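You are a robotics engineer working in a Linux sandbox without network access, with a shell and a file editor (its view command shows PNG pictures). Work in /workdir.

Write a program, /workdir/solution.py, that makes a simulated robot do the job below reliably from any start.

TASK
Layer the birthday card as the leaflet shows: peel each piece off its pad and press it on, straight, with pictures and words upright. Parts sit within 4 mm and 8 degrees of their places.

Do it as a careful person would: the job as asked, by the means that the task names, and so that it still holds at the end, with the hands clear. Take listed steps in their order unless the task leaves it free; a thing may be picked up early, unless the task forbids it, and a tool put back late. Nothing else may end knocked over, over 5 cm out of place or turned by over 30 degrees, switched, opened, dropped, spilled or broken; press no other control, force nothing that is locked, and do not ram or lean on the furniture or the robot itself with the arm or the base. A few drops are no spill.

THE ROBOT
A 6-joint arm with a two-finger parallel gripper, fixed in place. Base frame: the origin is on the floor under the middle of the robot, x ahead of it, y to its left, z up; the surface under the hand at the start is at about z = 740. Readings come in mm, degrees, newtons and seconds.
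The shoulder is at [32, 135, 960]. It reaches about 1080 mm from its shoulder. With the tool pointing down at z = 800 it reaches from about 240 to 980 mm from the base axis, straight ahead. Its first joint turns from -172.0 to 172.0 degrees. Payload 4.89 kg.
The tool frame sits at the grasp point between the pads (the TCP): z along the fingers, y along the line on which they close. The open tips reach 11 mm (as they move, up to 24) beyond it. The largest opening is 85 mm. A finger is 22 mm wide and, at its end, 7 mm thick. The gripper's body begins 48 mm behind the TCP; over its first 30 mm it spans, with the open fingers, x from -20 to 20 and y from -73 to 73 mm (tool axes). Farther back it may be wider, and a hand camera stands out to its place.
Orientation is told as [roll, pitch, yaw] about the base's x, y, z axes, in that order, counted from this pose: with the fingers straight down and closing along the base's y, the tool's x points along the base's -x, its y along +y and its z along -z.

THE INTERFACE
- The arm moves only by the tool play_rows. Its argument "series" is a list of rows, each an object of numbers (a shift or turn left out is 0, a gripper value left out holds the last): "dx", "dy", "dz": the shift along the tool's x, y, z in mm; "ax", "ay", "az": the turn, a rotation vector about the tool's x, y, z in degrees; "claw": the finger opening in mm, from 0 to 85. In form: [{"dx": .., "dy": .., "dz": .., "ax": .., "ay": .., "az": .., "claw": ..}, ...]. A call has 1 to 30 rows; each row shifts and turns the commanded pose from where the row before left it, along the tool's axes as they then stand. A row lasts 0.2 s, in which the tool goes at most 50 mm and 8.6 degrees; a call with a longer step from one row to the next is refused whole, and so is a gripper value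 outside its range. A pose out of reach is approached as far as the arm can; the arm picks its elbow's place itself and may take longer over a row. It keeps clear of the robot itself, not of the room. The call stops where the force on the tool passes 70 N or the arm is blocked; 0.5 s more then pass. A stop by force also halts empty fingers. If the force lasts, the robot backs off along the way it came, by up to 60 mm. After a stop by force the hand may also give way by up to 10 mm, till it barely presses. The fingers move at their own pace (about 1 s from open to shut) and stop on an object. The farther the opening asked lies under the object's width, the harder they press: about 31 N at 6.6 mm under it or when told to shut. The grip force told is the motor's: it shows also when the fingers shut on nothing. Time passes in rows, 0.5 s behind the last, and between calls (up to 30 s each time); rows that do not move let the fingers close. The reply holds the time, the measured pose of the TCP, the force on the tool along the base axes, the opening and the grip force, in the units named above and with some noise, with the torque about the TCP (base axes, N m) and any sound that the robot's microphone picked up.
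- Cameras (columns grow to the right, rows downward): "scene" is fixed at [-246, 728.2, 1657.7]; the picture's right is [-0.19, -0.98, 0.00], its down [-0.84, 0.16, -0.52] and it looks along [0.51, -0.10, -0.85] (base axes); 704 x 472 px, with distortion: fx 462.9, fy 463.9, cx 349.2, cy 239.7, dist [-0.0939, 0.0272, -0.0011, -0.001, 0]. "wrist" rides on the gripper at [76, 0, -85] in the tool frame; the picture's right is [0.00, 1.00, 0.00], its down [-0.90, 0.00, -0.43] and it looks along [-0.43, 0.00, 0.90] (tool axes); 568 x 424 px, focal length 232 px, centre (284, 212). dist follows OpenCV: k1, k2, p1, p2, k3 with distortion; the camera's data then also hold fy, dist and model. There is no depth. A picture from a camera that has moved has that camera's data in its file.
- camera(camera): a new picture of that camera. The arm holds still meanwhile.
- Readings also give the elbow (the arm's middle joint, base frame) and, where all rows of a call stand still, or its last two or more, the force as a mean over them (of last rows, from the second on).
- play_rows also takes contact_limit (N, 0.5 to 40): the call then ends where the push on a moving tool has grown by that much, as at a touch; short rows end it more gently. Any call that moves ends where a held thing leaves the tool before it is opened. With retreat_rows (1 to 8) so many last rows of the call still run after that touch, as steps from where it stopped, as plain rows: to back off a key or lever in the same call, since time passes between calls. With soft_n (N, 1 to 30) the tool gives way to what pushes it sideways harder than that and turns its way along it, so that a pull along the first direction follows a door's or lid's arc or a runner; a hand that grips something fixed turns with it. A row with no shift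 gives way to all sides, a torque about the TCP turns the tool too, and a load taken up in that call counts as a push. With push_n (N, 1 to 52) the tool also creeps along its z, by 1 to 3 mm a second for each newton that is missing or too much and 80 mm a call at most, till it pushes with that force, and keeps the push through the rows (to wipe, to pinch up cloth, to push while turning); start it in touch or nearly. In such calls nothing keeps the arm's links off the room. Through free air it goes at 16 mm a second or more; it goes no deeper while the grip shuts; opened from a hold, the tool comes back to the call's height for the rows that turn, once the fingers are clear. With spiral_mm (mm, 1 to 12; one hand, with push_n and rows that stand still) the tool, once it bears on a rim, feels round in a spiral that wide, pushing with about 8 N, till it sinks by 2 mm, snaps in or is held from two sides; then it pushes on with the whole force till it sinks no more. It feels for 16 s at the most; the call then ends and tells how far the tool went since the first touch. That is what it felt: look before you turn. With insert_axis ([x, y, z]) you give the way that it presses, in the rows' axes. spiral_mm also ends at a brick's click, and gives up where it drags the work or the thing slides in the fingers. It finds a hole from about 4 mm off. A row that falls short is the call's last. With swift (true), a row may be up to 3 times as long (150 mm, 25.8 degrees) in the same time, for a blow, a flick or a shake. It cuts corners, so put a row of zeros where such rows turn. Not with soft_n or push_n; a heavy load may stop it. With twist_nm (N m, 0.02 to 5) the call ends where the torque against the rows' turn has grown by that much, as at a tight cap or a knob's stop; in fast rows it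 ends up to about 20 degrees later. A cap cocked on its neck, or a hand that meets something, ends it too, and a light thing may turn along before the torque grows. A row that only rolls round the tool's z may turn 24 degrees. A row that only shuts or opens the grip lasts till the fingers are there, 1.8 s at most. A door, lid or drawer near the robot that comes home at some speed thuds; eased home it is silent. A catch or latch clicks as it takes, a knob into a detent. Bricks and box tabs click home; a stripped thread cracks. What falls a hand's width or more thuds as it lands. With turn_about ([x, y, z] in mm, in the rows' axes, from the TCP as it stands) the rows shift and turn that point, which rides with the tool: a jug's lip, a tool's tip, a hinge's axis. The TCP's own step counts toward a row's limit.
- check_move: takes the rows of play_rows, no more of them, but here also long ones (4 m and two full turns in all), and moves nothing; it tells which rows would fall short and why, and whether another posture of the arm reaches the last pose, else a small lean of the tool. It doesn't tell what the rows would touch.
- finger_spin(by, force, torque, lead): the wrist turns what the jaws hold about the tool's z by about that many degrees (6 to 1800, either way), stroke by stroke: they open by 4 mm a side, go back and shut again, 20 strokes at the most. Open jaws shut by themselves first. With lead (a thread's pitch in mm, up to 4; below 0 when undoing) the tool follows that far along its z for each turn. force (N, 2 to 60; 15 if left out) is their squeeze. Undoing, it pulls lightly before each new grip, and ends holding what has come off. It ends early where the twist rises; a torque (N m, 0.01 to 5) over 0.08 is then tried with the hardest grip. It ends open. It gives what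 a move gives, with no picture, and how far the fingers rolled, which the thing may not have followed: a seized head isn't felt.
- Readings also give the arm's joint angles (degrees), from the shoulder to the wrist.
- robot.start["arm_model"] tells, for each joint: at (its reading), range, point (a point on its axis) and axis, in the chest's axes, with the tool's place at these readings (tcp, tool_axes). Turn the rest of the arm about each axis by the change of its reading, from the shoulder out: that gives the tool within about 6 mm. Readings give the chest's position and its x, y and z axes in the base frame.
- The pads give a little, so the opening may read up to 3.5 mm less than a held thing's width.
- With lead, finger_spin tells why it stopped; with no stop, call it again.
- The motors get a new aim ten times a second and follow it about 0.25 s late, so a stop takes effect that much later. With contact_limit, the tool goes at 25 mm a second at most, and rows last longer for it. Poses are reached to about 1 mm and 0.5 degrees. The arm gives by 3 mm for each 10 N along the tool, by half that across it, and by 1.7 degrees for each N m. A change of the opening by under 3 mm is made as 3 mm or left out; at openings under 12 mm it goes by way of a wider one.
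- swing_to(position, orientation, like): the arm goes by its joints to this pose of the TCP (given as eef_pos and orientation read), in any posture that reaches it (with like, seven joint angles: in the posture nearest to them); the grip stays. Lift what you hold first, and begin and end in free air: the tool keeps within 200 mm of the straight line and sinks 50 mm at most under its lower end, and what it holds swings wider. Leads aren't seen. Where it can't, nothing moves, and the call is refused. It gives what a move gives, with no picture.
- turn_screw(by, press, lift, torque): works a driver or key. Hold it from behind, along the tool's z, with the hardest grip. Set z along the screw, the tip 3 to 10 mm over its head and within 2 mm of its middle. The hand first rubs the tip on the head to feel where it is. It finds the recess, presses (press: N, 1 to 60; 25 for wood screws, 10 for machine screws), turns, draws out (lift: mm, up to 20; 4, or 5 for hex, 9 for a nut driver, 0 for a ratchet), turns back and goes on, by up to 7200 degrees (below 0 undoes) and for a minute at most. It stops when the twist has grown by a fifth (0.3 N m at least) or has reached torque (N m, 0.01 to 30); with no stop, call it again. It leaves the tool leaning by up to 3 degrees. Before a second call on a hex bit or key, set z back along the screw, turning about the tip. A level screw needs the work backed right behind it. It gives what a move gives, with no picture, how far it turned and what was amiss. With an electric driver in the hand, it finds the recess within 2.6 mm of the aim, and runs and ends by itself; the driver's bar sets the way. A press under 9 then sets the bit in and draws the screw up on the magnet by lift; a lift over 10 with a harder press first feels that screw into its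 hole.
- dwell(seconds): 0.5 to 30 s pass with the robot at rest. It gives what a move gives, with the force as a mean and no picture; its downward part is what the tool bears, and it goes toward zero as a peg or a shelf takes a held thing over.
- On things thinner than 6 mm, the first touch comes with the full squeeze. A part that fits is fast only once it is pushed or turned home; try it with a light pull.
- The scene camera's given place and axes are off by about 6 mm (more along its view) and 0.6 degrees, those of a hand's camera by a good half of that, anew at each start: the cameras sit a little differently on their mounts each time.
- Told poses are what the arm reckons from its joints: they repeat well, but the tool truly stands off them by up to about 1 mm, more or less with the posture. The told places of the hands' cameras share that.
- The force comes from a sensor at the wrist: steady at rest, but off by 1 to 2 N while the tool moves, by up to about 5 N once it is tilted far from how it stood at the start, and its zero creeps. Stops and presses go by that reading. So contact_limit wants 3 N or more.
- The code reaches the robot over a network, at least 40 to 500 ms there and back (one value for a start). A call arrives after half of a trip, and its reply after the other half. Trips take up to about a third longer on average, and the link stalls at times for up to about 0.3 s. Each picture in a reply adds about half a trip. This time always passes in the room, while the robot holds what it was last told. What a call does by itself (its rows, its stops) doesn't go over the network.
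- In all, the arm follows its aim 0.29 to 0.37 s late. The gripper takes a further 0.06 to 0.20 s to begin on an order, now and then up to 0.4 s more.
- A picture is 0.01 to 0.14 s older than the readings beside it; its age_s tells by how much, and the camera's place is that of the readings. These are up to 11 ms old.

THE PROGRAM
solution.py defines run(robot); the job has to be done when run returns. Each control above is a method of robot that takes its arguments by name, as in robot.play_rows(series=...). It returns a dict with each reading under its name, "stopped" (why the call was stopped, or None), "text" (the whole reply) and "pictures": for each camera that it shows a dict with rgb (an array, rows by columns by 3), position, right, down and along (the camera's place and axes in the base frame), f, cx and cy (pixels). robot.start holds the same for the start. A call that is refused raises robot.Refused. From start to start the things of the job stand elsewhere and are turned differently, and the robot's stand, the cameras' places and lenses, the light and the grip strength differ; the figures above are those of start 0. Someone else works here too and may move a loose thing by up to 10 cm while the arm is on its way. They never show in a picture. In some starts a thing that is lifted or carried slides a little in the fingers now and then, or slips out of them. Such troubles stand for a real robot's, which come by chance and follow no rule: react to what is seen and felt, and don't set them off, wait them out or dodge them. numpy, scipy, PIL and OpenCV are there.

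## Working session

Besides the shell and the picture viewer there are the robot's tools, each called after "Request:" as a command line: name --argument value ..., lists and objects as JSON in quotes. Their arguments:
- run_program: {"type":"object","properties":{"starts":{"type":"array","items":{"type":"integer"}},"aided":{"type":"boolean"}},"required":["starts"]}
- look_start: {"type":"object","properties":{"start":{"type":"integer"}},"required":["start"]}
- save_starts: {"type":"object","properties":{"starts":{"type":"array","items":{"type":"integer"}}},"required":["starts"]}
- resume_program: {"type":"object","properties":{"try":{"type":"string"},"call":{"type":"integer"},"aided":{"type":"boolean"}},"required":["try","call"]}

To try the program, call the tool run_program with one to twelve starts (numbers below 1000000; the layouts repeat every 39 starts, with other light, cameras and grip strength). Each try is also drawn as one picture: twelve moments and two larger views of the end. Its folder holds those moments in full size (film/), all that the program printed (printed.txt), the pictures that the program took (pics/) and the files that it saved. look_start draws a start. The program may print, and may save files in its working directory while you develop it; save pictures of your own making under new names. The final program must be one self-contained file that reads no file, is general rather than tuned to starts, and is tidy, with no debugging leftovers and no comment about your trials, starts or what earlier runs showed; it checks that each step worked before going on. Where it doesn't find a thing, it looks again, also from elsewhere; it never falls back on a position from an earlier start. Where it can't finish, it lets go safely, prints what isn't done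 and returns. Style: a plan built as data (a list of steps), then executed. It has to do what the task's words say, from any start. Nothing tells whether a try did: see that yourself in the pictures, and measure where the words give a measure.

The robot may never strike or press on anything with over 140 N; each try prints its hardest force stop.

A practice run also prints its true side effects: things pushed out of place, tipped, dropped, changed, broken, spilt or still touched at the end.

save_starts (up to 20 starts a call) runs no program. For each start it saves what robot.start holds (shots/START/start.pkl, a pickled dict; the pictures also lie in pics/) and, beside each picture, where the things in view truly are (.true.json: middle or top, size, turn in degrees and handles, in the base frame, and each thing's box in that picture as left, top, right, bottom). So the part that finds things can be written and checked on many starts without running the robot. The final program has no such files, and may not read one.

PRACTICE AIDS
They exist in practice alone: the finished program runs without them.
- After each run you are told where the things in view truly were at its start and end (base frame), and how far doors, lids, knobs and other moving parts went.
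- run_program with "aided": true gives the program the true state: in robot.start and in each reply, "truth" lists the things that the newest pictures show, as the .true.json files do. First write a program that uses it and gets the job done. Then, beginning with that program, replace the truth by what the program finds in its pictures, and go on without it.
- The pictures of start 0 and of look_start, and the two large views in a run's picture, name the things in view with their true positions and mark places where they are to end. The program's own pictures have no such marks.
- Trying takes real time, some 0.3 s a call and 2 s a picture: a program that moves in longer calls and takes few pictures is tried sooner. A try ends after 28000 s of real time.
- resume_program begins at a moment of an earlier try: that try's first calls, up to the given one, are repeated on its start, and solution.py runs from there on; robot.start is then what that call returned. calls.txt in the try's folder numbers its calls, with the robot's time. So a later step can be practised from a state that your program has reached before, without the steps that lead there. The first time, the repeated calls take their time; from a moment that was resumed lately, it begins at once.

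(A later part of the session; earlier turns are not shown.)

```bash
cd /workdir && ls && wc -l src/* && cat src/10_head.py src/20_kit.py src/30_geom.py
```

```text
pics
runs
shots
solution.py
src
start0
tmp
   13 src/10_head.py
   93 src/20_kit.py
   69 src/30_geom.py
  233 src/40_see.py
  119 src/50_arm.py
  465 src/60_job.py
   50 src/70_plan.py
   36 src/90_dev.py
    2 src/91_test.py
    6 src/make.sh
 1086 total
"""Layers the birthday card: peels each piece off its pad, lays it in its place and presses it on."""
from collections import Counter
from collections.abc import Callable
from copy import copy
from dataclasses import dataclass, replace
from itertools import product

import cv2
import numpy as np
from scipy.optimize import least_squares, linprog
from scipy.spatial.transform import Rotation
DEBUG = {'log': lambda *a: None, 'seen': lambda *a: None, 'step': lambda *a: None}  # DEV
RELAX = 0.5  # DEV

# The kit. Lengths are in mm; x runs to the card's right and y to its top.

TABLE_Z = 740.0
CARD_SIZE, PLATE_SIZE, BOARD_SIZE = (178.0, 127.0), (226.0, 175.0), (784.0, 314.0)
BOARD_MIDDLE = (0.0, 55.0)
STOP_SPANS = ((200.0, 60.0), (60.0, 149.0))
# Levels, counted from the card's face.
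PAD_TOP, PLATE_TOP, BOARD_TOP, TABLE_TOP = 3.0, -2.0, -6.0, -21.0
PAD_SHARE = 0.6

WHITE, BLACK, TABLE_GREY, BOARD_GREEN = (200, 198, 195), (32, 32, 32), (175, 175, 175), (72, 90, 84)


def box(width, height, x=0.0, y=0.0):
    return np.array([(1, 1), (-1, 1), (-1, -1), (1, -1)]) * [width / 2, height / 2] + [x, y]


def disc(radius, x=0.0, y=0.0):
    angles = np.radians(np.arange(0, 360, 15))
    return radius * np.c_[np.cos(angles), np.sin(angles)] + [x, y]


def mirrored(right_half):
    return np.r_[right_half, np.multiply(right_half, [-1, 1])[::-1]]


@dataclass(frozen=True)
class Grip:
    """Fingers closing along a piece's y, turned by turn; shift moves them along their width."""
    turn: float
    width: float
    shift: float = 0.0


@dataclass(frozen=True, eq=False)
class Kind:
    """How a piece looks from above and how it is handled.

    The outline lies face above the underside. The fingertips go depth below the underside; a piece
    that stands out below them instead is pressed on while it is held. The first grip is preferred.
    """
    name: str
    outline: np.ndarray
    colour: tuple
    grips: tuple
    marks: tuple = ()
    symmetry: float = 360.0
    height: float = 4.0
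    face: float = 4.0
    depth: float = 2.5

    @property
    def size(self):
        return np.ptp(self.outline, axis=0)

    @property
    def radius(self):
        return np.linalg.norm(self.outline, axis=1).max()


WINGS = mirrored([(0.5, -6), (2.5, -10.5), (5, -12.7), (8.3, -13), (11.8, -11), (13, -6.4), (12, -1),
                  (15, 4), (16.2, 9.3), (15.3, 12.2), (12.3, 13), (6.8, 10.8), (0.5, 4)])
MUG_OUTLINE = np.array([(-10.6, -18.7), (-2.5, -19.6), (7, -18.5), (10, -13), (17.5, -8), (20.2, -2),
                        (18.7, 4.4), (13.7, 6.6), (10.6, 12), (9.4, 18.5), (-3, 19.6), (-14.4, 17.2),
                        (-20.2, 13.5), (-17.5, 7), (-19, 2), (-14.4, -3.8)])
CUP = np.array([(-12.7, -1), (-10, -17.7), (5.6, -17.5), (6.5, 0.6)])

MAT = Kind("floral mat", box(50, 56), (191, 187, 185), (Grip(0, 56), Grip(90, 50)), symmetry=180)
TILE = Kind("dandelion tile", box(42, 48), (130, 153, 129), (Grip(0, 48), Grip(90, 42)),
            marks=((disc(9, 6.5, 12.5), (137, 139, 102)), (disc(7, -10, 3.7), (137, 139, 102))))
PURPLE = Kind("purple butterfly", WINGS, (131, 109, 144), (Grip(0, 26), Grip(90, 32, 3)))
YELLOW = Kind("yellow butterfly", WINGS, (180, 162, 68), (Grip(0, 26), Grip(90, 32, 3)))
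MUG = Kind("mug", MUG_OUTLINE, (187, 189, 186), (Grip(0, 39), Grip(90, 39)),
           marks=((CUP, (33, 30, 24)), (box(18, 8, 0, 5), (190, 165, 158))), depth=4.6)
FOIL = Kind("foil strip", box(116, 26), (134, 121, 83), (Grip(0, 26),), symmetry=180)
WORDS = Kind("sentiment strip", box(108, 19), (37, 37, 36), (Grip(0, 19),),
             marks=((box(84, 7, 0, 3.8), (76, 72, 56)),))
BOW = Kind("bow", mirrored([(3.5, -4.3), (16, -7.7), (19.3, -6.5), (19.3, 6.5), (16, 7.7), (3.5, 4.3)]),
           (55, 109, 105), (Grip(90, 39, 2.5), Grip(0, 13)), symmetry=180, height=7.5, face=4.5,
           depth=-1.4)
ROSE = Kind("rose", disc(9.5), (145, 72, 67), (Grip(0, 19.5), Grip(90, 19.5), Grip(45, 19.5),
                                               Grip(135, 19.5)),
            symmetry=0, height=9.0, face=4.0, depth=-1.4)

# The leaflet's steps: the piece, the middle of its place on the card and the level it lies on.
LEAFLET = [
    (MAT, 56, 12, 0), (MAT, 0, 12, 0), (MAT, -56, 12, 0),
    (TILE, 56, 12, 4), (TILE, 0, 12, 4), (TILE, -56, 12, 4),
    (PURPLE, -56, 6, 8), (MUG, 0, 12, 8), (YELLOW, 56, 6, 8),
    (FOIL, 0, -41, 0), (WORDS, 0, -41, 4),
    (BOW, 0, 52, 0), (ROSE, -73, -41, 0), (ROSE, 73, -41, 0),
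]


# Geometry.

UP = np.array([0.0, 0.0, 1.0])


class Trouble(Exception):
    """A step that cannot be carried out."""


def turn(axis, degrees):
    return Rotation.from_rotvec(np.radians(degrees) * np.asarray(axis, float)).as_matrix()


def wrap(angle, period=360.0):
    return (angle + period / 2) % period - period / 2


def spatial(points):
    """Gives flat points a height of zero."""
    points = np.asarray(points, float)
    return points if points.shape[-1] == 3 else np.concatenate([points, 0 * points[..., :1]], -1)


@dataclass(frozen=True)
class Pose:
    """The middle of a thing's top face and its turn about the vertical."""
    at: np.ndarray
    yaw: float = 0.0

    @property
    def axes(self):
        return turn(UP, self.yaw)

    def world(self, points):
        return self.at + spatial(points) @ self.axes.T

    def local(self, points):
        return (np.asarray(points) - self.at) @ self.axes


def rim(outline, count):
    """Evenly spaced points on a counter-clockwise outline, and their outward normals."""
    corners = np.asarray(outline, float)
    sides = np.roll(corners, -1, 0) - corners
    lengths = np.linalg.norm(sides, axis=1)
    ends = np.cumsum(lengths)
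    way = (np.arange(count) + 0.5) * ends[-1] / count
    side = np.searchsorted(ends, way)
    along = sides[side] / lengths[side, None]
    points = corners[side] + along * (way - ends[side] + lengths[side])[:, None]
    return points, along[:, ::-1] * [1, -1]


def lattice(half_x, half_y, step):
    """Rows by columns of flat points about the origin."""
    xs, ys = (np.arange(-(half // step), half // step + 1) * step for half in (half_x, half_y))
    return np.stack(np.meshgrid(xs, ys), -1)


def within(points, size):
    """Which points lie over a rectangle of this size about the origin."""
    return (np.abs(points[..., :2]) <= np.divide(size, 2)).all(-1)


def distance(a, b):
    """How far two points lie apart as seen from above."""
    return float(np.linalg.norm(np.subtract(a[:2], b[:2])))
```

```bash
cd /workdir && cat src/40_see.py src/50_arm.py
```

```text
# Pictures.

FINGER_ROW = 232
TONE_FLOOR = 12
TONE_MIX = np.float32([[1 / 3, 1 / 3, 1 / 3], [1, -1, 0], [0.5, 0.5, -1]])


class View:
    """A picture as brightness, redness and yellowness on a log scale, with its camera's data."""

    def __init__(self, picture, on_wrist):
        self.picture = picture
        self.mount, self.gain = np.zeros(6), np.ones(3)
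        self.last_row = FINGER_ROW if on_wrist else picture["rgb"].shape[0] - 2
        self.tones = tones(cv2.GaussianBlur(picture["rgb"].astype(np.float32), (0, 0), 0.6))

    def camera(self):
        """The camera's place and axes, corrected by the error of its mount."""
        axes = np.array([self.picture[key] for key in ("right", "down", "along")], float).T
        place = self.picture["position"] + axes @ self.mount[:3]
        return place, axes @ turn(self.mount[3:], 1.0)

    def pixels(self, points):
        place, axes = self.camera()
        ray = (points - place) @ axes
        flat = ray[..., :2] / np.maximum(ray[..., 2:], 1.0)
        k1, k2 = self.picture.get("dist", (0.0, 0.0))[:2]
        if k1 or k2:
            r2 = np.minimum((flat ** 2).sum(-1, keepdims=True), 1.5)
            flat = flat * (1 + k1 * r2 + k2 * r2 ** 2)
        f = self.picture["f"]
        return flat * [f, self.picture.get("fy", f)] + [self.picture["cx"], self.picture["cy"]]

    def points(self, pixels, z):
        """Where the wrist camera's rays through these pixels meet the level z."""
        place, axes = self.camera()
        flat = (pixels - [self.picture["cx"], self.picture["cy"]]) / self.picture["f"]
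        rays = (spatial(flat) + UP) @ axes.T
        return place + rays * (z - place[2]) / rays[:, 2:]

    def sample(self, points):
        """The tones at points of the room, and which of those points are in clear view."""
        pixels = self.pixels(points).astype(np.float32)
        seen = (pixels >= 1).all(-1) & (pixels <= [self.tones.shape[1] - 2, self.last_row]).all(-1)
        rows = np.resize(pixels, (-(-seen.size // 4096), 4096, 2))
        found = cv2.remap(self.tones, rows, None, cv2.INTER_LINEAR, borderMode=cv2.BORDER_REPLICATE)
        return found.reshape(-1, 3)[:seen.size].reshape(*seen.shape, 3), seen

    def balance(self, card):
        """Finds the gain of each colour, going by the green of the board."""
        points = lattice(*np.divide(BOARD_SIZE, 2) - 10, 6.0) + BOARD_MIDDLE
        found, seen = self.sample(card.world(points[~within(points, PLATE_SIZE)]) + BOARD_TOP * UP)
        found = found[seen]
        if len(found) > 30:
            greener = found[found[:, 1] <= np.percentile(found[:, 1], 70)]
            logs = np.linalg.solve(TONE_MIX, np.median(greener, axis=0))
            self.gain = (np.exp(logs) - TONE_FLOOR) / BOARD_GREEN


def tones(rgb):
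    return np.log(np.asarray(rgb, np.float32) + TONE_FLOOR) @ TONE_MIX.T


def board_drawing(points):
    """The tones of the bare board at flat points about the card's middle."""
    drawing = np.empty((*points.shape[:-1], 3), np.float32)
    drawing[:] = tones(TABLE_GREY)
    for middle, size, colour in ((BOARD_MIDDLE, BOARD_SIZE, BOARD_GREEN),
                                 (0.0, PLATE_SIZE, BLACK), (0.0, CARD_SIZE, WHITE)):
        drawing[within(points - middle, size)] = tones(colour)
    return drawing


def find_board(view):
    """The card's rough pose, from the best match of the whole board anywhere in reach, or None."""
    step, level = 8.0, TABLE_Z - TABLE_TOP
    room, patch = spatial(lattice(1500, 1500, step)) + level * UP, lattice(500, 500, step)
    image, seen = view.sample(room)
    seen, margin = seen.astype(np.float32), len(patch) // 2
    best, found = 0.4, None

    def total(values, kernel):
        return cv2.matchTemplate(values, kernel, cv2.TM_CCORR)

    for yaw in np.arange(-180.0, 180.0, 5.0):
        points = patch @ turn(UP, yaw)[:2, :2]
        mask = within(points - BOARD_MIDDLE, np.add(BOARD_SIZE, 64)).astype(np.float32)
        drawing = board_drawing(points)
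        count, score = np.maximum(total(seen, mask), 1.0), 0.0
        for channel in (0, 1):
            a, b = image[..., channel], drawing[..., channel]
            sum_a, sum_b = total(a * seen, mask), total(seen, b * mask)
            spread_a = total(a * a * seen, mask) - sum_a ** 2 / count
            spread_b = total(seen, b * b * mask) - sum_b ** 2 / count
            shared = total(a * seen, b * mask) - sum_a * sum_b / count
            score += shared / np.sqrt(np.maximum(spread_a, 2.0) * np.maximum(spread_b, 2.0)) / 2
        score *= np.minimum(1.0, count / (0.6 * mask.sum()))
        row, column = np.unravel_index(score.argmax(), score.shape)
        if score[row, column] > best:
            best, found = score[row, column], Pose(room[row + margin, column + margin], yaw)
    DEBUG['board'] = best  # DEV
    return found


def card_edges(view, card, span):
    """Where white steps to dark within span of the card's rim: pixels, rim points and normals."""
    points, normals = rim(box(*CARD_SIZE), 160)
    step = 0.25
    ways = np.arange(-span - 2.5, span + 2.5, step)
    found, seen = view.sample(card.world(points[:, None] + normals[:, None] * ways[:, None]))
    taps = np.arange(-10, 11)
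    kernel = -np.sign(taps) * np.exp(-(taps / 6.0) ** 2)
    fall = cv2.filter2D(np.exp(found[..., 0]), -1, kernel[None] / kernel[:10].sum())
    fall = fall[:, 10:-10] * seen[:, :-20] * seen[:, 20:]
    peak = fall.argmax(1)
    clear = (fall.max(1) > 35) & (peak > 0) & (peak < fall.shape[1] - 1)
    edges = card.world(points + normals * ways[10 + peak, None])
    return view.pixels(edges[clear]), points[clear], normals[clear]


def edge_gaps(view, card, edges):
    """How far the edges seen lie outside the card's rim; a side that faces the camera adds to it."""
    pixels, points, normals = edges
    eye = card.local(view.camera()[0])
    facing = np.maximum(((eye[:2] - points) * normals).sum(1), 0) / eye[2]
    gaps = ((card.local(view.points(pixels, card.at[2]))[:, :2] - points) * normals).sum(1)
    return gaps + facing * PLATE_TOP / 2


def fit_card(views, card, spans=(4.0, 1.5), doubts=(5.0, 5.0, 3.0)):
    """The card's pose from its edges near where they are expected, or None.

    doubts tells how far x, y and the turn may be off. With seven more, for the height and for the
    shift and tilt of the camera's mount, those are fitted too, and the views keep that mount.
    """
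    mount, x = views[0].mount, np.zeros(len(doubts))

    def moved(x):
        x = np.r_[x, np.zeros(10 - len(x))]
        for view in views:
            view.mount = mount + x[4:]
        return Pose(card.at + x[[0, 1, 3]], card.yaw + x[2])

    def gaps(x):
        pose = moved(x)
        return np.concatenate([edge_gaps(view, pose, seen) for view, seen in zip(views, edges)])

    for span in spans:
        edges = [card_edges(view, moved(x), span) for view in views]
        x = least_squares(lambda x: np.r_[gaps(x), x / doubts], x,
                          loss="soft_l1", f_scale=0.2 * span).x
    sound = np.abs(gaps(x)) < 0.6 * spans[-1]
    DEBUG['card'] = (len(sound), sound.sum(), np.std(gaps(x)[sound]) if sound.any() else 0)  # DEV
    return moved(x) if sound.sum() >= max(25 * len(views), 0.8 * len(sound)) else None


def features(view, points, kind, step):
    """Per pixel: the likeness to each of a kind's colours, then two numbers for an edge's way."""
    image, seen = view.sample(points)
    soft, layers = cv2.GaussianBlur(image, (0, 0), max(0.3, 0.6 / step)), []
    for colour in (kind.colour, *(colour for _, colour in kind.marks)):
        tone = tones(np.minimum(view.gain * colour, 255))
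        slack = [0.45, 0.05, 0.07] + np.array([0, 0.2, 0.3]) * np.hypot(*tones(colour)[1:])
        layers.append(np.exp(-0.5 * (((soft - tone) / slack) ** 2).sum(-1)))
    sharp = cv2.GaussianBlur(image * np.float32([1, 2, 1.5]), (0, 0), 0.8)
    gy, gx = np.gradient(sharp, axis=(0, 1))
    slope = gx + 1j * gy
    strongest = cv2.dilate((np.abs(slope) ** 2).sum(-1), np.ones((5, 5)))
    way = (slope ** 2).sum(-1) / (strongest + 0.02 ** 2)
    layers += [cv2.GaussianBlur(part, (0, 0), 0.7) for part in (way.real, way.imag)]
    return [(layer * seen).astype(np.float32) for layer in layers]


def stencil(kind, yaw, step):
    """The weights that features have for a piece turned by yaw."""
    half = int((kind.radius + 4) / step) + 1
    spin = turn(UP, yaw)[:2, :2].T
    regions = np.zeros((2 * half + 1, 2 * half + 1), np.uint8)
    shapes = (kind.outline, *(shape for shape, _ in kind.marks))
    for index, shape in enumerate(shapes):
        corners = np.round((shape @ spin / step + half) * 16).astype(np.int32)
        cv2.fillPoly(regions, [corners], index + 1, shift=4)
    inside = regions > 0
    around = cv2.dilate(regions, np.ones((2 * round(3 / step) + 1,) * 2)).astype(bool) & ~inside
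    layers = [0.55 * (regions == index + 1) / inside.sum() for index in range(len(shapes))]
    layers[0] -= 0.25 * around / around.sum()
    points, normals = rim(kind.outline, 400)
    columns, rows = np.round(points @ spin / step + half).astype(int).T
    way = (normals @ spin @ [1, 1j]) ** 2
    for weights in (way.real, way.imag):
        layers.append(np.zeros(regions.shape))
        np.add.at(layers[-1], (rows, columns), 0.65 * weights / len(points))
    return [layer.astype(np.float32) for layer in layers]


def match(view, kind, near, span, yaws, step, taken=()):
    """The score and pose of a kind's best match within span of a pose, away from taken places."""
    half = int((kind.radius + 4) / step) + 1
    points = near.world(lattice(*np.add(span, half * step), step))
    layers = features(view, points, kind, step)
    points = points[half:-half, half:-half]
    free = np.ones(points.shape[:2], bool)
    for place in taken:
        free &= np.linalg.norm((points - place)[..., :2], axis=-1) > 0.65 * kind.size.max()
    best = (0.0, near)
    for yaw in yaws:
        score = free * sum(cv2.matchTemplate(layer, weights, cv2.TM_CCORR)
                           for layer, weights in zip(layers, stencil(kind, yaw, step)))
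        peak = np.unravel_index(score.argmax(), score.shape)
        if score[peak] > best[0]:
            best = (float(score[peak]), Pose(points[peak], near.yaw + yaw))
    return best


def spot(view, kind, near, span, swing=180.0, taken=()):
    """Matches a kind coarsely, turned by up to swing either way, and then finely.

    A match right at the expected pose wins unless another is clearly better.
    """
    def yaws(limit, step):
        notch = np.degrees(step / kind.radius)
        count = int(min(limit, kind.symmetry / 2) / notch)
        return notch * np.arange(-count, count + 1)

    def refined(pose):
        return match(view, kind, pose, (2.5, 2.5), yaws(np.degrees(2.6 / kind.radius), 0.5), 0.5, taken)

    expected = refined(near)
    other = refined(match(view, kind, near, span, yaws(swing, 2.5), 1.5, taken)[1])
    lead = min(0.05, 0.01 * distance(other[1].at, expected[1].at))
    return other if other[0] > expected[0] + lead else expected


# The arm.

FINGERS_DOWN = np.diag([-1.0, 1.0, -1.0])
CAMERA_IN_TOOL = np.array([76.0, 0.0, -86.0])
FINGER_WIDTH, FINGER_THICKNESS = 22.0, 7.0
SURE_REACH = 800.0
TOUCH_FORCE, PRESS_FORCE, GIVE_PER_NEWTON = 5.0, 9.0, 0.42


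def tip_reach(opening):
    """How far the fingertips stand beyond the TCP; they swing on links as they open."""
    return np.sqrt(57.15 ** 2 - (opening / 2 - 6) ** 2) - 33.5


class Arm:
    """Moves the tool in base coordinates; at and axes follow the pose that is commanded."""

    def __init__(self, robot):
        self.robot, self.reading, self.holding = robot, robot.start, False
        self.at, self.axes = self.measured()

    def measured(self):
        spin = Rotation.from_euler("xyz", self.reading["orientation"], degrees=True)
        return np.array(self.reading["eef_pos"], float), spin.as_matrix() @ FINGERS_DOWN

    def rows(self, at, axes, step, twist):
        spin = Rotation.from_matrix(self.axes.T @ axes).as_rotvec(degrees=True)
        count = int(max(np.linalg.norm(at - self.at) / step, np.linalg.norm(spin) / twist)) + 1
        shifts = [(at - self.at) @ self.axes @ turn(spin, i / count) for i in range(count)]
        return [dict(zip(("dx", "dy", "dz", "ax", "ay", "az"), (np.r_[shift, spin] / count).tolist()))
                for shift in shifts]

    def reaches(self, at, axes):
        """Whether the arm reaches a pose with a little to spare."""
        if np.hypot(*at[:2]) < SURE_REACH:
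            return True
        rows = self.rows(at * [1.012, 1.012, 1.0], axes, 2000.0, 360.0)
        return "would fall short" not in self.robot.check_move(series=rows)

    def move(self, at, axes=None, step=40.0, claw=None, rest=0, limit=None):
        """Goes straight to a pose. Returns whether a touch of limit newtons ended the way early."""
        at, axes = np.array(at, float), self.axes if axes is None else axes
        options = {} if limit is None else {"contact_limit": limit}
        for _ in range(3):
            rows = self.rows(at, axes, step, 8.0) + [{"dz": 0.0}] * rest
            if claw is not None:
                rows = [{**row, "claw": float(claw)} for row in rows]
            for first in range(0, len(rows), 30):
                self.reading = self.robot.play_rows(series=rows[first:first + 30], **options)
                if self.reading["stopped"]:
                    break
            why, (real_at, real_axes) = self.reading["stopped"], self.measured()
            if why: DEBUG['log']('stop', why[:60], real_at)  # DEV
            if not why:
                self.at, self.axes = at, axes
                if abs(self.push()) < 2.5:
                    lag = Rotation.from_matrix(axes.T @ real_axes).as_rotvec(degrees=True)
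                    self.at, self.axes = (at + real_at) / 2, axes @ turn(lag, 0.3)
                return False
            if limit is not None and "left the tool" not in why:
                way = at - self.at
                self.at = self.at + way * (way @ (real_at - self.at)) / max(way @ way, 1e-6)
                return True
            self.at, self.axes = real_at, real_axes
            if "left the tool" not in why:
                break
            if self.holding:
                self.holding = False
                raise Trouble("it slipped out of the fingers")
        raise Trouble(f"the arm was stopped: {why}")

    def lift(self, by, **options):
        return self.move(self.at + by * UP, **options)

    def settle(self, at):
        """Makes up for what the tool still lacks of a place in free air."""
        for _ in range(3):
            lack = at - self.measured()[0]
            if not 0.5 < np.linalg.norm(lack) < 4.0:
                return
            aim = self.at + lack
            self.move(aim, rest=1)
            self.at = aim

    def feel(self, level):
        """Sinks to a touch that is due at this height of the TCP. Returns how far above it that was."""
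        before = np.inf
        for _ in range(5):
            touched = self.move([*self.at[:2], level - 7.0], step=1.0, limit=TOUCH_FORCE)
            height = self.measured()[0][2]
            if not touched or height < level + 1.0 or before - height < 0.5:
                break
            before = height
        return height - level

    def push(self):
        return self.reading.get("mean force", self.reading["contact_force"])[2]

    def bear_down(self, idle):
        """From a touch, pushes with PRESS_FORCE over the idle reading."""
        self.lift(-PRESS_FORCE * GIVE_PER_NEWTON, step=1.0, rest=5)
        for _ in range(3):
            lack = PRESS_FORCE - (self.push() - idle)
            if lack < 2.0:
                return
            self.lift(-lack * GIVE_PER_NEWTON, step=1.0, rest=5)
        raise Trouble("it gave way under the press")

    def claw(self, *openings):
        for _ in range(2):
            self.reading = self.robot.play_rows(series=[{"claw": float(gap)} for gap in openings])
            if not self.reading["stopped"]:
                return
            self.at, self.axes = self.measured()

    def grips(self):
        return self.reading["grasp_force"] > 4.0 and self.reading["opening"] > 3.0
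```

```bash
cd /workdir && cat src/60_job.py
```

```text
# The job.

FOUND, CONFIRMED = 0.5, 0.42
CARRY_HEIGHT = 24.0
SQUEEZE, RELEASE_GAP, PRESS_OPENING = 3.0, 5.0, 5.0
LAID_WITHIN, KEPT_WITHIN = (2.5, 5.0), (3.3, 6.5)


@dataclass(eq=False)
class Part:
    """One piece: its place on the card, where it is now, and where its pad stands."""
    kind: Kind
    place: np.ndarray
    pose: Pose = None
    pad: Pose = None
    done: bool = False

    def __str__(self):
        return f"the {self.kind.name} for ({self.place[0]:.0f}, {self.place[1]:.0f})"


@dataclass(frozen=True)
class Hold:
    """The tool's pose in a piece's own frame, the piece's width there and the opening to get at it."""
    at: np.ndarray
    axes: np.ndarray
    width: float
    opening: float

    def tool(self, at, axes):
        return at + axes @ self.at, axes @ self.axes

    def tips(self, at, axes, opening):
        """Points that the fingertips sweep between this opening and the piece."""
        gaps = np.linspace(self.width + 2, opening + 2 * FINGER_THICKNESS, 5)
        points = [(x, side * gap / 2, tip_reach(self.width)) for side in (-1, 1) for gap in gaps
                  for x in np.linspace(-0.5, 0.5, 5) * FINGER_WIDTH]
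        tool_at, tool_axes = self.tool(at, axes)
        return tool_at + np.array(points) @ tool_axes.T


def holds(kind):
    """Ways to hold a kind of piece, the plainest first. Leaning the tool extends the arm's reach."""
    slides = (0.0, 0.25, -0.25) if len(kind.outline) == 4 else (0.0,)
    leans = (0, 8, -8, 16, -16, 24, -24, 32, -32)
    for lean, room, slide, grip, flip in product(leans, (12.0, 6.0), slides, kind.grips, (0, 180)):
        ahead = turn(UP, grip.turn)[:, 0]
        axes = turn(UP, grip.turn + flip) @ turn([0, 1, 0], lean) @ FINGERS_DOWN
        depth = kind.depth - 0.4 * FINGER_WIDTH * np.sin(np.radians(abs(lean)))
        tips = ahead * (grip.shift + slide * abs(ahead[:2] @ kind.size)) - (kind.face + depth) * UP
        yield Hold(tips - axes[:, 2] * tip_reach(grip.width), axes, grip.width, grip.width + room)


class Job:
    """What is known about the kit, and the steps that a plan is made of."""

    def __init__(self, robot):
        self.robot, self.arm = robot, Arm(robot)
        self.parts = [Part(kind, np.array([x, y, level + kind.face])) for kind, x, y, level in LEAFLET]
        self.mount = np.zeros(6)
        self.card = self.hold = None
        self.idle = 0.0

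    # What lies where.

    def place(self, part):
        return Pose(self.card.world(part.place), self.card.yaw)

    def twins(self, part):
        return [other.pose.at for other in self.parts
                if other is not part and other.kind is part.kind and other.pose]

    def ground(self, points, part):
        """The height of whatever lies under these points, leaving out one part."""
        local = self.card.local(points)
        level = np.where(within(local - spatial(BOARD_MIDDLE), BOARD_SIZE), BOARD_TOP, TABLE_TOP)
        level[within(local, PLATE_SIZE)] = PLATE_TOP
        for size in (CARD_SIZE, *STOP_SPANS):
            level[within(local, size)] = 0.0
        level += self.card.at[2]
        for other in self.parts:
            kind, blocks = other.kind, []
            if other.pad:
                blocks.append((other.pad, PAD_SHARE * kind.size, self.card.at[2] + PAD_TOP))
            if other.pose and other is not part:
                blocks.append((other.pose, kind.size, other.pose.at[2] - kind.face + kind.height))
            for pose, size, top in blocks:
                level = np.maximum(level, top * within(pose.local(points), size))
        return level

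    def resting(self, part, pose):
        """The height and the axes of a part that has sunk as low as its ground lets it."""
        kind = part.kind
        points = np.concatenate([share * rim(kind.outline, 80)[0] for share in np.linspace(0, 0.96, 9)])
        ground = self.ground(pose.world(points), part)
        rise_x, rise_y, level = linprog([0, 0, 1], -(spatial(points) + UP), -ground, bounds=(None, None)).x
        slope = np.hypot(rise_x, rise_y) + 1e-9
        tilt = turn([rise_y / slope, -rise_x / slope, 0], np.degrees(np.arcsin(min(slope, 0.6))))
        return level + kind.face, pose.axes @ tilt

    def fits(self, part, pose, tolerance):
        place = self.place(part)
        return distance(pose.at, place.at) <= tolerance[0] and abs(wrap(pose.yaw - place.yaw)) <= tolerance[1]

    # Moving and looking.

    def wrist_turn(self, axes):
        """How far a tool's axes are turned from the middle of the wrist's range over this board."""
        ahead = -axes[:, 0] @ self.card.axes
        return abs(np.degrees(np.arctan2(ahead[0], ahead[1])))

    def travel(self, at, axes, **options):
        """Goes to a pose above the kit; a long turn passes through the middle of the wrist's range."""
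        if self.card and axes[:, 0] @ self.arm.axes[:, 0] < -0.5:
            self.arm.move((at + self.arm.at) / 2, turn(UP, self.card.yaw + 90) @ FINGERS_DOWN, **options)
        self.arm.move(at, axes, rest=1, **options)

    def above(self, at, axes, opening):
        """The point over this one at which the fingertips clear the kit."""
        return np.r_[at[:2], self.card.at[2] + CARRY_HEIGHT + tip_reach(opening) + 40 * abs(axes[2, 1])]

    def rise(self):
        """Goes straight up until the fingertips clear the kit."""
        clear = self.above(self.arm.at, self.arm.axes, self.arm.reading["opening"])
        if clear[2] > self.arm.at[2] + 1.0:
            self.arm.move(clear, step=5.0, rest=1)

    def view(self, camera="wrist"):
        view = View(self.robot.camera(camera=camera)["pictures"][camera], camera == "wrist")
        if camera == "wrist":
            view.mount = self.mount
        if self.card:
            view.balance(self.card)
        return view

    def look(self, point, yaw, height, claw=None):
        """A wrist picture of a point from this far above it; the tool leans if it is out of reach."""
        sideways = np.cross(point, UP) / np.hypot(*point[:2])
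        for lean in (0, 10, 20, 30, 40):
            axes = turn(sideways, lean) @ turn(UP, yaw) @ FINGERS_DOWN
            at = point - axes @ (CAMERA_IN_TOOL + [-0.17 * height, 0, height])
            if self.arm.reaches(at, axes):
                self.travel(at, axes, claw=claw)
                return self.view()
        raise Trouble("the camera can't be brought over it")

    def between_fingers(self, view, part, near, shade):
        """Matches a part that shows between the fingers, which shade it."""
        view = copy(view)
        view.last_row, view.gain = view.tones.shape[0] - 2, view.gain * shade
        return spot(view, part.kind, near, (20, 20), 25)

    def in_hand(self):
        """Where the held piece is, going by the hold."""
        at, axes = self.arm.measured()
        axes = axes @ self.hold.axes.T
        return Pose(at - axes @ self.hold.at, np.degrees(np.arctan2(axes[1, 0], axes[0, 0])))

    def follow_card(self, view):
        """Updates the card's pose within its play. Returns whether it was there."""
        card = fit_card([view], self.card)
        DEBUG['log']('card', DEBUG['card'], card and self.card.local(card.at))  # DEV
        self.card = card or self.card
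        return card is not None

    def room_views(self):
        """Views that may show the board: the fixed camera's, then more from a sweep of the arm."""
        yield self.view("scene")
        self.arm.move([*self.arm.at[:2], TABLE_Z + 360])
        for bearing in (40, 80, 40, 0, -40):
            spin = turn(UP, bearing)
            self.arm.move(spin @ [560, 0, TABLE_Z + 360], spin @ FINGERS_DOWN, rest=1)
            yield self.view()
            yield self.view("scene")

    def sightings(self, part, views):
        """The best match of a part in each view, the likeliest first."""
        found = []
        for view in views:
            level = self.card.at[2] + PAD_TOP + part.kind.face
            middle = view.points(np.array([[view.picture["cx"], 0.6 * FINGER_ROW]]), level)[0]
            height = view.camera()[0][2] - level
            found.append(spot(view, part.kind, Pose(middle, self.card.yaw),
                              (0.8 * height, 0.48 * height), taken=self.twins(part)))
        DEBUG['log']('sight', part.kind.name, [(s, self.card.local(p.at)[:2], wrap(p.yaw - self.card.yaw)) for s, p in found])  # DEV
        return [pose for score, pose in sorted(found, key=lambda item: -item[0]) if score > 0.3]

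    def board_views(self, stations, height):
        return [self.look(self.card.world(np.add(BOARD_MIDDLE, station)), self.card.yaw + 90, height, 85)
                for station in stations]

    def guesses(self, part):
        """Where a part may be: where it was last, then what ever wider searches turn up."""
        if part.pose:
            yield part.pose
        self.find_card()
        if part.pose:
            yield part.pose
        yield from self.sightings(part, self.board_views([(-230, -10), (0, -10), (230, -10)], 300))
        stations = [(x, y) for y in (-120, 70) for x in (-300, -100, 100, 300)]
        yield from self.sightings(part, self.board_views(stations, 240))[:4]

    # The steps.

    def find_card(self):
        """Finds the board and its card. If they have been moved, all that lies on them went along."""
        for view in self.room_views():
            rough = find_board(view)
            if rough:
                view = self.look(rough.world([0, 35]), rough.yaw + 90, 380)
                rough = find_board(view)
            if rough and self.card:
                rough = Pose(np.r_[rough.at[:2], self.card.at[2]], rough.yaw)
            card = rough and fit_card([view], rough, (24, 12, 6), (30, 30, 10))
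            if card:
                break
        else:
            raise Trouble("the card is nowhere to be seen")
        old, self.card = self.card, card
        if old and (distance(old.at, card.at) > 3 or abs(wrap(card.yaw - old.yaw)) > 2):
            for part in self.parts:
                part.pose, part.pad = (
                    pose and Pose(card.world(old.local(pose.at)), pose.yaw + card.yaw - old.yaw)
                    for pose in (part.pose, part.pad))

    def calibrate(self):
        """Finds how the wrist camera sits, from views of the card and a touch on it."""
        views = [self.look(self.card.world(aim), self.card.yaw + yaw, height) for aim, yaw, height in
                 (((0, 0), 180, 230), ((70, 0), 90, 180), ((-70, 0), 90, 180), ((0, 0), 0, 230))]
        mount_doubts = (10, 10, 20, 1, 1, 0.5)
        card = fit_card(views, self.card, (24, 12, 5, 2), (30, 30, 10, 10, *mount_doubts))
        if not card:
            raise Trouble("the views of the card don't agree")
        touch = card.at + tip_reach(30) * UP
        self.travel(touch + 25 * UP, card.axes @ FINGERS_DOWN, claw=30)
        self.arm.move(touch + 8 * UP, step=6.0)
        felt = Pose(card.at + self.arm.feel(touch[2]) * UP, card.yaw)
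        self.rise()
        DEBUG['log']('level', card.at, felt.at[2], views[0].mount)  # DEV
        card = fit_card(views, felt, (3, 1.5), (5, 5, 3, 0.02, *mount_doubts))
        if not card:
            raise Trouble("the card's height as felt doesn't agree with its views")
        self.card, self.mount = card, views[0].mount

    def survey(self):
        """Finds the pieces on their pads; of like pieces, the nearest to the card goes first."""
        views = self.board_views([(230, -10), (0, -10), (-230, -10)], 300)
        for kind in dict.fromkeys(part.kind for part in self.parts):
            parts = [part for part in self.parts if part.kind is kind]
            for part in parts:
                part.pose = next(iter(self.sightings(part, views)), None)
            poses = sorted((part.pose for part in parts),
                           key=lambda pose: distance(pose.at, self.card.at) if pose else np.inf)
            for part, pose in zip(parts, poses):
                part.pose = part.pad = pose

    def locate(self, part):
        """Finds a part in a picture taken from straight above it."""
        kind = part.kind
        for guess in self.guesses(part):
            for yaw in (kind.grips[0].turn, 90 - kind.grips[0].turn):
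                view = self.look(guess.at, self.card.yaw + yaw, 170, 70)
                score, pose = spot(view, kind, guess, (70, 70), taken=self.twins(part))
                DEBUG['seen']('locate', self, part, score, pose)  # DEV
                if score < CONFIRMED:
                    break
                if score > FOUND and distance(pose.at, guess.at) < 15:
                    return self.note(part, pose, view)
                guess = pose
        raise Trouble("it is nowhere to be seen")

    def note(self, part, pose, view):
        """Records where a part was seen, at the height at which it must be lying there."""
        if not part.pose or distance(pose.at, part.pose.at) > 6:
            self.over_card(part)
        if part.pad and distance(pose.at, part.pad.at) < 4 and abs(wrap(pose.yaw - part.pad.yaw)) < 6:
            part.pad = pose
        level = self.resting(part, pose)[0]
        if abs(level - pose.at[2]) > 1.0:
            pose = Pose(view.points(view.pixels(pose.at[None]), level)[0], pose.yaw)
            pose = spot(view, part.kind, pose, (5, 5), 10)[1]
        part.pose = pose

    def choose_hold(self, part, axes):
        """The plainest hold in reach that has room for the fingers, else the one with most room."""
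        at, best, refused = part.pose.at, None, []
        spare = max(part.kind.depth + 0.6, 1.2)
        for hold in holds(part.kind):
            tool_at, tool_axes = hold.tool(at, axes)
            if max(self.wrist_turn(tool_axes), self.wrist_turn(self.card.axes @ hold.axes)) > 115:
                continue
            tips = hold.tips(at, axes, hold.opening)
            lack = max(0.0, (self.ground(tips, part) + 0.3 - tips[:, 2]).max())
            if (best and lack > best[0] - 0.2) or any(np.allclose(hold.axes, a) for a in refused):
                continue
            if not self.arm.reaches(self.above(tool_at, tool_axes, hold.width), tool_axes):
                refused.append(hold.axes)
                continue
            best = lack, replace(hold, at=hold.at + lack * UP)
            if lack <= spare:
                break
        DEBUG['log']('hold', best and (best[0], best[1].at, best[1].width, best[1].opening), 'tilt', np.degrees(np.arccos(min(1, axes[2, 2]))))  # DEV
        if not best or best[0] > spare + 1.5:
            raise Trouble("the fingers can't get at it")
        return best[1]

    def peel(self, part):
        """Takes a part by its edges and lifts it off what it lies on."""
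        arm, axes = self.arm, self.resting(part, part.pose)[1]
        self.hold = hold = self.choose_hold(part, axes)
        at, axes = hold.tool(part.pose.at, axes)
        self.travel(self.above(at, axes, hold.width), axes, claw=hold.opening)
        arm.move(at + (part.kind.height + part.kind.depth + 3) * UP, step=8.0)
        if all(arm.move(at, step=2.5, limit=TOUCH_FORCE + 1) for _ in range(2)):
            if arm.measured()[0][2] > at[2] + max(part.kind.depth, 0) + 1.2:
                raise Trouble("a finger came down on something")
        else:
            arm.settle(at)
        arm.claw(hold.width + 3, hold.width - SQUEEZE)
        if not arm.grips():
            arm.claw(hold.width - 2 * SQUEEZE)
        DEBUG['log']('grip', arm.reading['opening'], arm.reading['grasp_force'], arm.measured()[0] - at)  # DEV
        if not arm.grips() or abs(arm.reading["opening"] - hold.width) > 5:
            raise Trouble("the fingers didn't close on it")
        arm.holding = True
        self.rise()
        if not arm.grips():
            raise Trouble("it stayed behind")

    def carry(self, part):
        """Brings the held part over its place, and looks how it sits in the fingers."""
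        for _ in range(3):
            at, axes = self.hold.tool(self.place(part).at, self.card.axes)
            try:
                self.travel(self.above(at, axes, self.hold.width), axes, step=20.0)
            finally:
                part.pose = self.in_hand()
            if not self.arm.grips():
                raise Trouble("it slipped out of the fingers")
            view = self.view()
            if self.follow_card(view):
                break
            self.find_card()
        else:
            raise Trouble("the card's edges don't show")
        score, pose = self.between_fingers(view, part, part.pose, 0.68)
        DEBUG['seen']('hand', self, part, score, pose)  # DEV
        slid = distance(pose.at, part.pose.at) > 1.5 or abs(wrap(pose.yaw - part.pose.yaw)) > 3
        if score > CONFIRMED and slid:
            DEBUG['log']('SLID', part.pose.local(pose.at), pose.yaw - part.pose.yaw)  # DEV
            at, axes = self.arm.measured()
            self.hold = replace(self.hold, at=pose.local(at), axes=pose.axes.T @ axes)

    def lower(self, part):
        """Sinks until the part or the fingertips touch down."""
        arm, hold, place = self.arm, self.hold, self.place(part)
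        at, axes = hold.tool(place.at, place.axes)
        tips = hold.tips(place.at, place.axes, hold.width)
        at = at + max(0.0, (self.ground(tips, part) - tips[:, 2]).max()) * UP
        if distance(at, arm.at) > 3:
            self.travel(self.above(at, axes, hold.width), axes)
        part.pose = place
        arm.move(at + 5 * UP, axes, step=5.0, rest=3)
        self.idle = arm.push()
        arm.settle(np.r_[at[:2], arm.measured()[0][2]])
        early = arm.feel(at[2])
        DEBUG['log']('lower', early, arm.measured()[0] - at)  # DEV
        if not arm.grips():
            raise Trouble("it slipped out of the fingers")

    def press_held(self, part):
        """Presses on a part that stands out below the fingertips."""
        self.arm.bear_down(self.idle)
        gap = self.arm.measured()[0][2] - tip_reach(self.arm.reading["opening"]) - self.card.at[2]
        DEBUG['log']('pressheld', self.arm.push() - self.idle, gap)  # DEV
        self.arm.move([*self.arm.at[:2], self.arm.measured()[0][2] - RELAX], step=1.0)
        if not 0.3 < gap < 3.5:
            raise Trouble("the fingers took the press in its stead")

    def release(self, part):
        """Lets go, backs off and looks that the part lies in its place, not on a finger."""
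        arm, hold, down = self.arm, self.hold, self.arm.measured()[0]
        arm.holding = False
        for _ in range(5):
            arm.claw(hold.width + RELEASE_GAP)
            self.rise()
            view = self.view()
            self.follow_card(view)
            score, pose = self.between_fingers(view, part, self.place(part), 0.85)
            DEBUG['seen']('laid', self, part, score, pose)  # DEV
            if score > CONFIRMED and self.fits(part, pose, LAID_WITHIN):
                part.pose = pose
                return
            held_score, held = self.between_fingers(view, part, self.in_hand(), 0.68)
            if held_score < max(score, 0.35) or distance(held.at, self.in_hand().at) > 7:
                return self.check(part, LAID_WITHIN)
            DEBUG['log']('CLING', held_score)  # DEV
            arm.move(down + UP, step=4.0)
            arm.claw(hold.width - SQUEEZE)
        raise Trouble("it clings to a finger")

    def press(self, part):
        """Presses a part on with the fingertips, and slides them off it so that it stays down."""
        arm, kind = self.arm, part.kind
        at = part.pose.at + (kind.height - kind.face + tip_reach(PRESS_OPENING)) * UP
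        axes = self.card.axes @ FINGERS_DOWN
        self.travel(self.above(at, axes, PRESS_OPENING), axes, claw=PRESS_OPENING)
        arm.move(at + 4 * UP, step=3.0, rest=3)
        self.idle = arm.push()
        early = arm.feel(at[2])
        if abs(early) > 1.8:
            raise Trouble("it doesn't lie at the height of its layer")
        arm.bear_down(self.idle)
        DEBUG['log']('press', early, arm.push() - self.idle, arm.reading['opening'])  # DEV
        arm.move([*arm.at[:2], at[2] + early + 1.6], step=1.5, rest=1)
        lack = at[2] + early + 0.8 - arm.measured()[0][2]
        if lack > 0:
            arm.lift(lack + 0.5, rest=1)
        DEBUG['log']('exit', arm.measured()[0][2] - at[2] - early)  # DEV
        arm.move(arm.at + self.card.axes @ [3.0, 0, 0.3], step=1.0)
        self.rise()

    def over_card(self, part):
        """A view of a part's place with an end of the card; the card is sought anew if it is gone."""
        x, y, level = part.place
        for height in (max(150, 3.3 * part.kind.radius), 230):
            aim = [x or min(0.0, 0.46 * height - 98), y, level]
            view = self.look(self.card.world(aim), self.card.yaw + part.kind.grips[0].turn, height, 70)
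            if self.follow_card(view):
                return view
            self.find_card()
        raise Trouble("the card's edges don't show")

    def check(self, part, tolerance):
        """Looks from above that a part lies in its place."""
        kind, view = part.kind, self.over_card(part)
        score, pose = spot(view, kind, self.place(part), (20, 20), taken=self.twins(part))
        DEBUG['seen']('check', self, part, score, pose)  # DEV
        washed_out = not kind.marks and (view.gain * kind.colour).min() > 190 and (view.gain * kind.colour).max() > 245
        if score > CONFIRMED and self.fits(part, pose, tolerance):
            part.pose = pose
        elif not washed_out:
            raise Trouble("it doesn't lie in its place")

    def confirm(self, part):
        """Marks a part as done if it still lies in its place after the press."""
        self.check(part, KEPT_WITHIN)
        part.done = True

    def let_go(self):
        """Sets down what the fingers may hold and lifts them clear of the kit."""
        arm, raised = self.arm, self.arm.holding
        arm.holding = False
        if arm.grips():
            if raised:
                arm.feel(self.card.at[2] + TABLE_TOP + tip_reach(arm.reading["opening"]))
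            arm.claw(min(85.0, arm.reading["opening"] + RELEASE_GAP + 2))
        if self.card:
            self.rise()

    def withdraw(self):
        self.let_go()
        self.arm.move([*self.arm.at[:2], max(self.arm.at[2], TABLE_Z + 200)])
```

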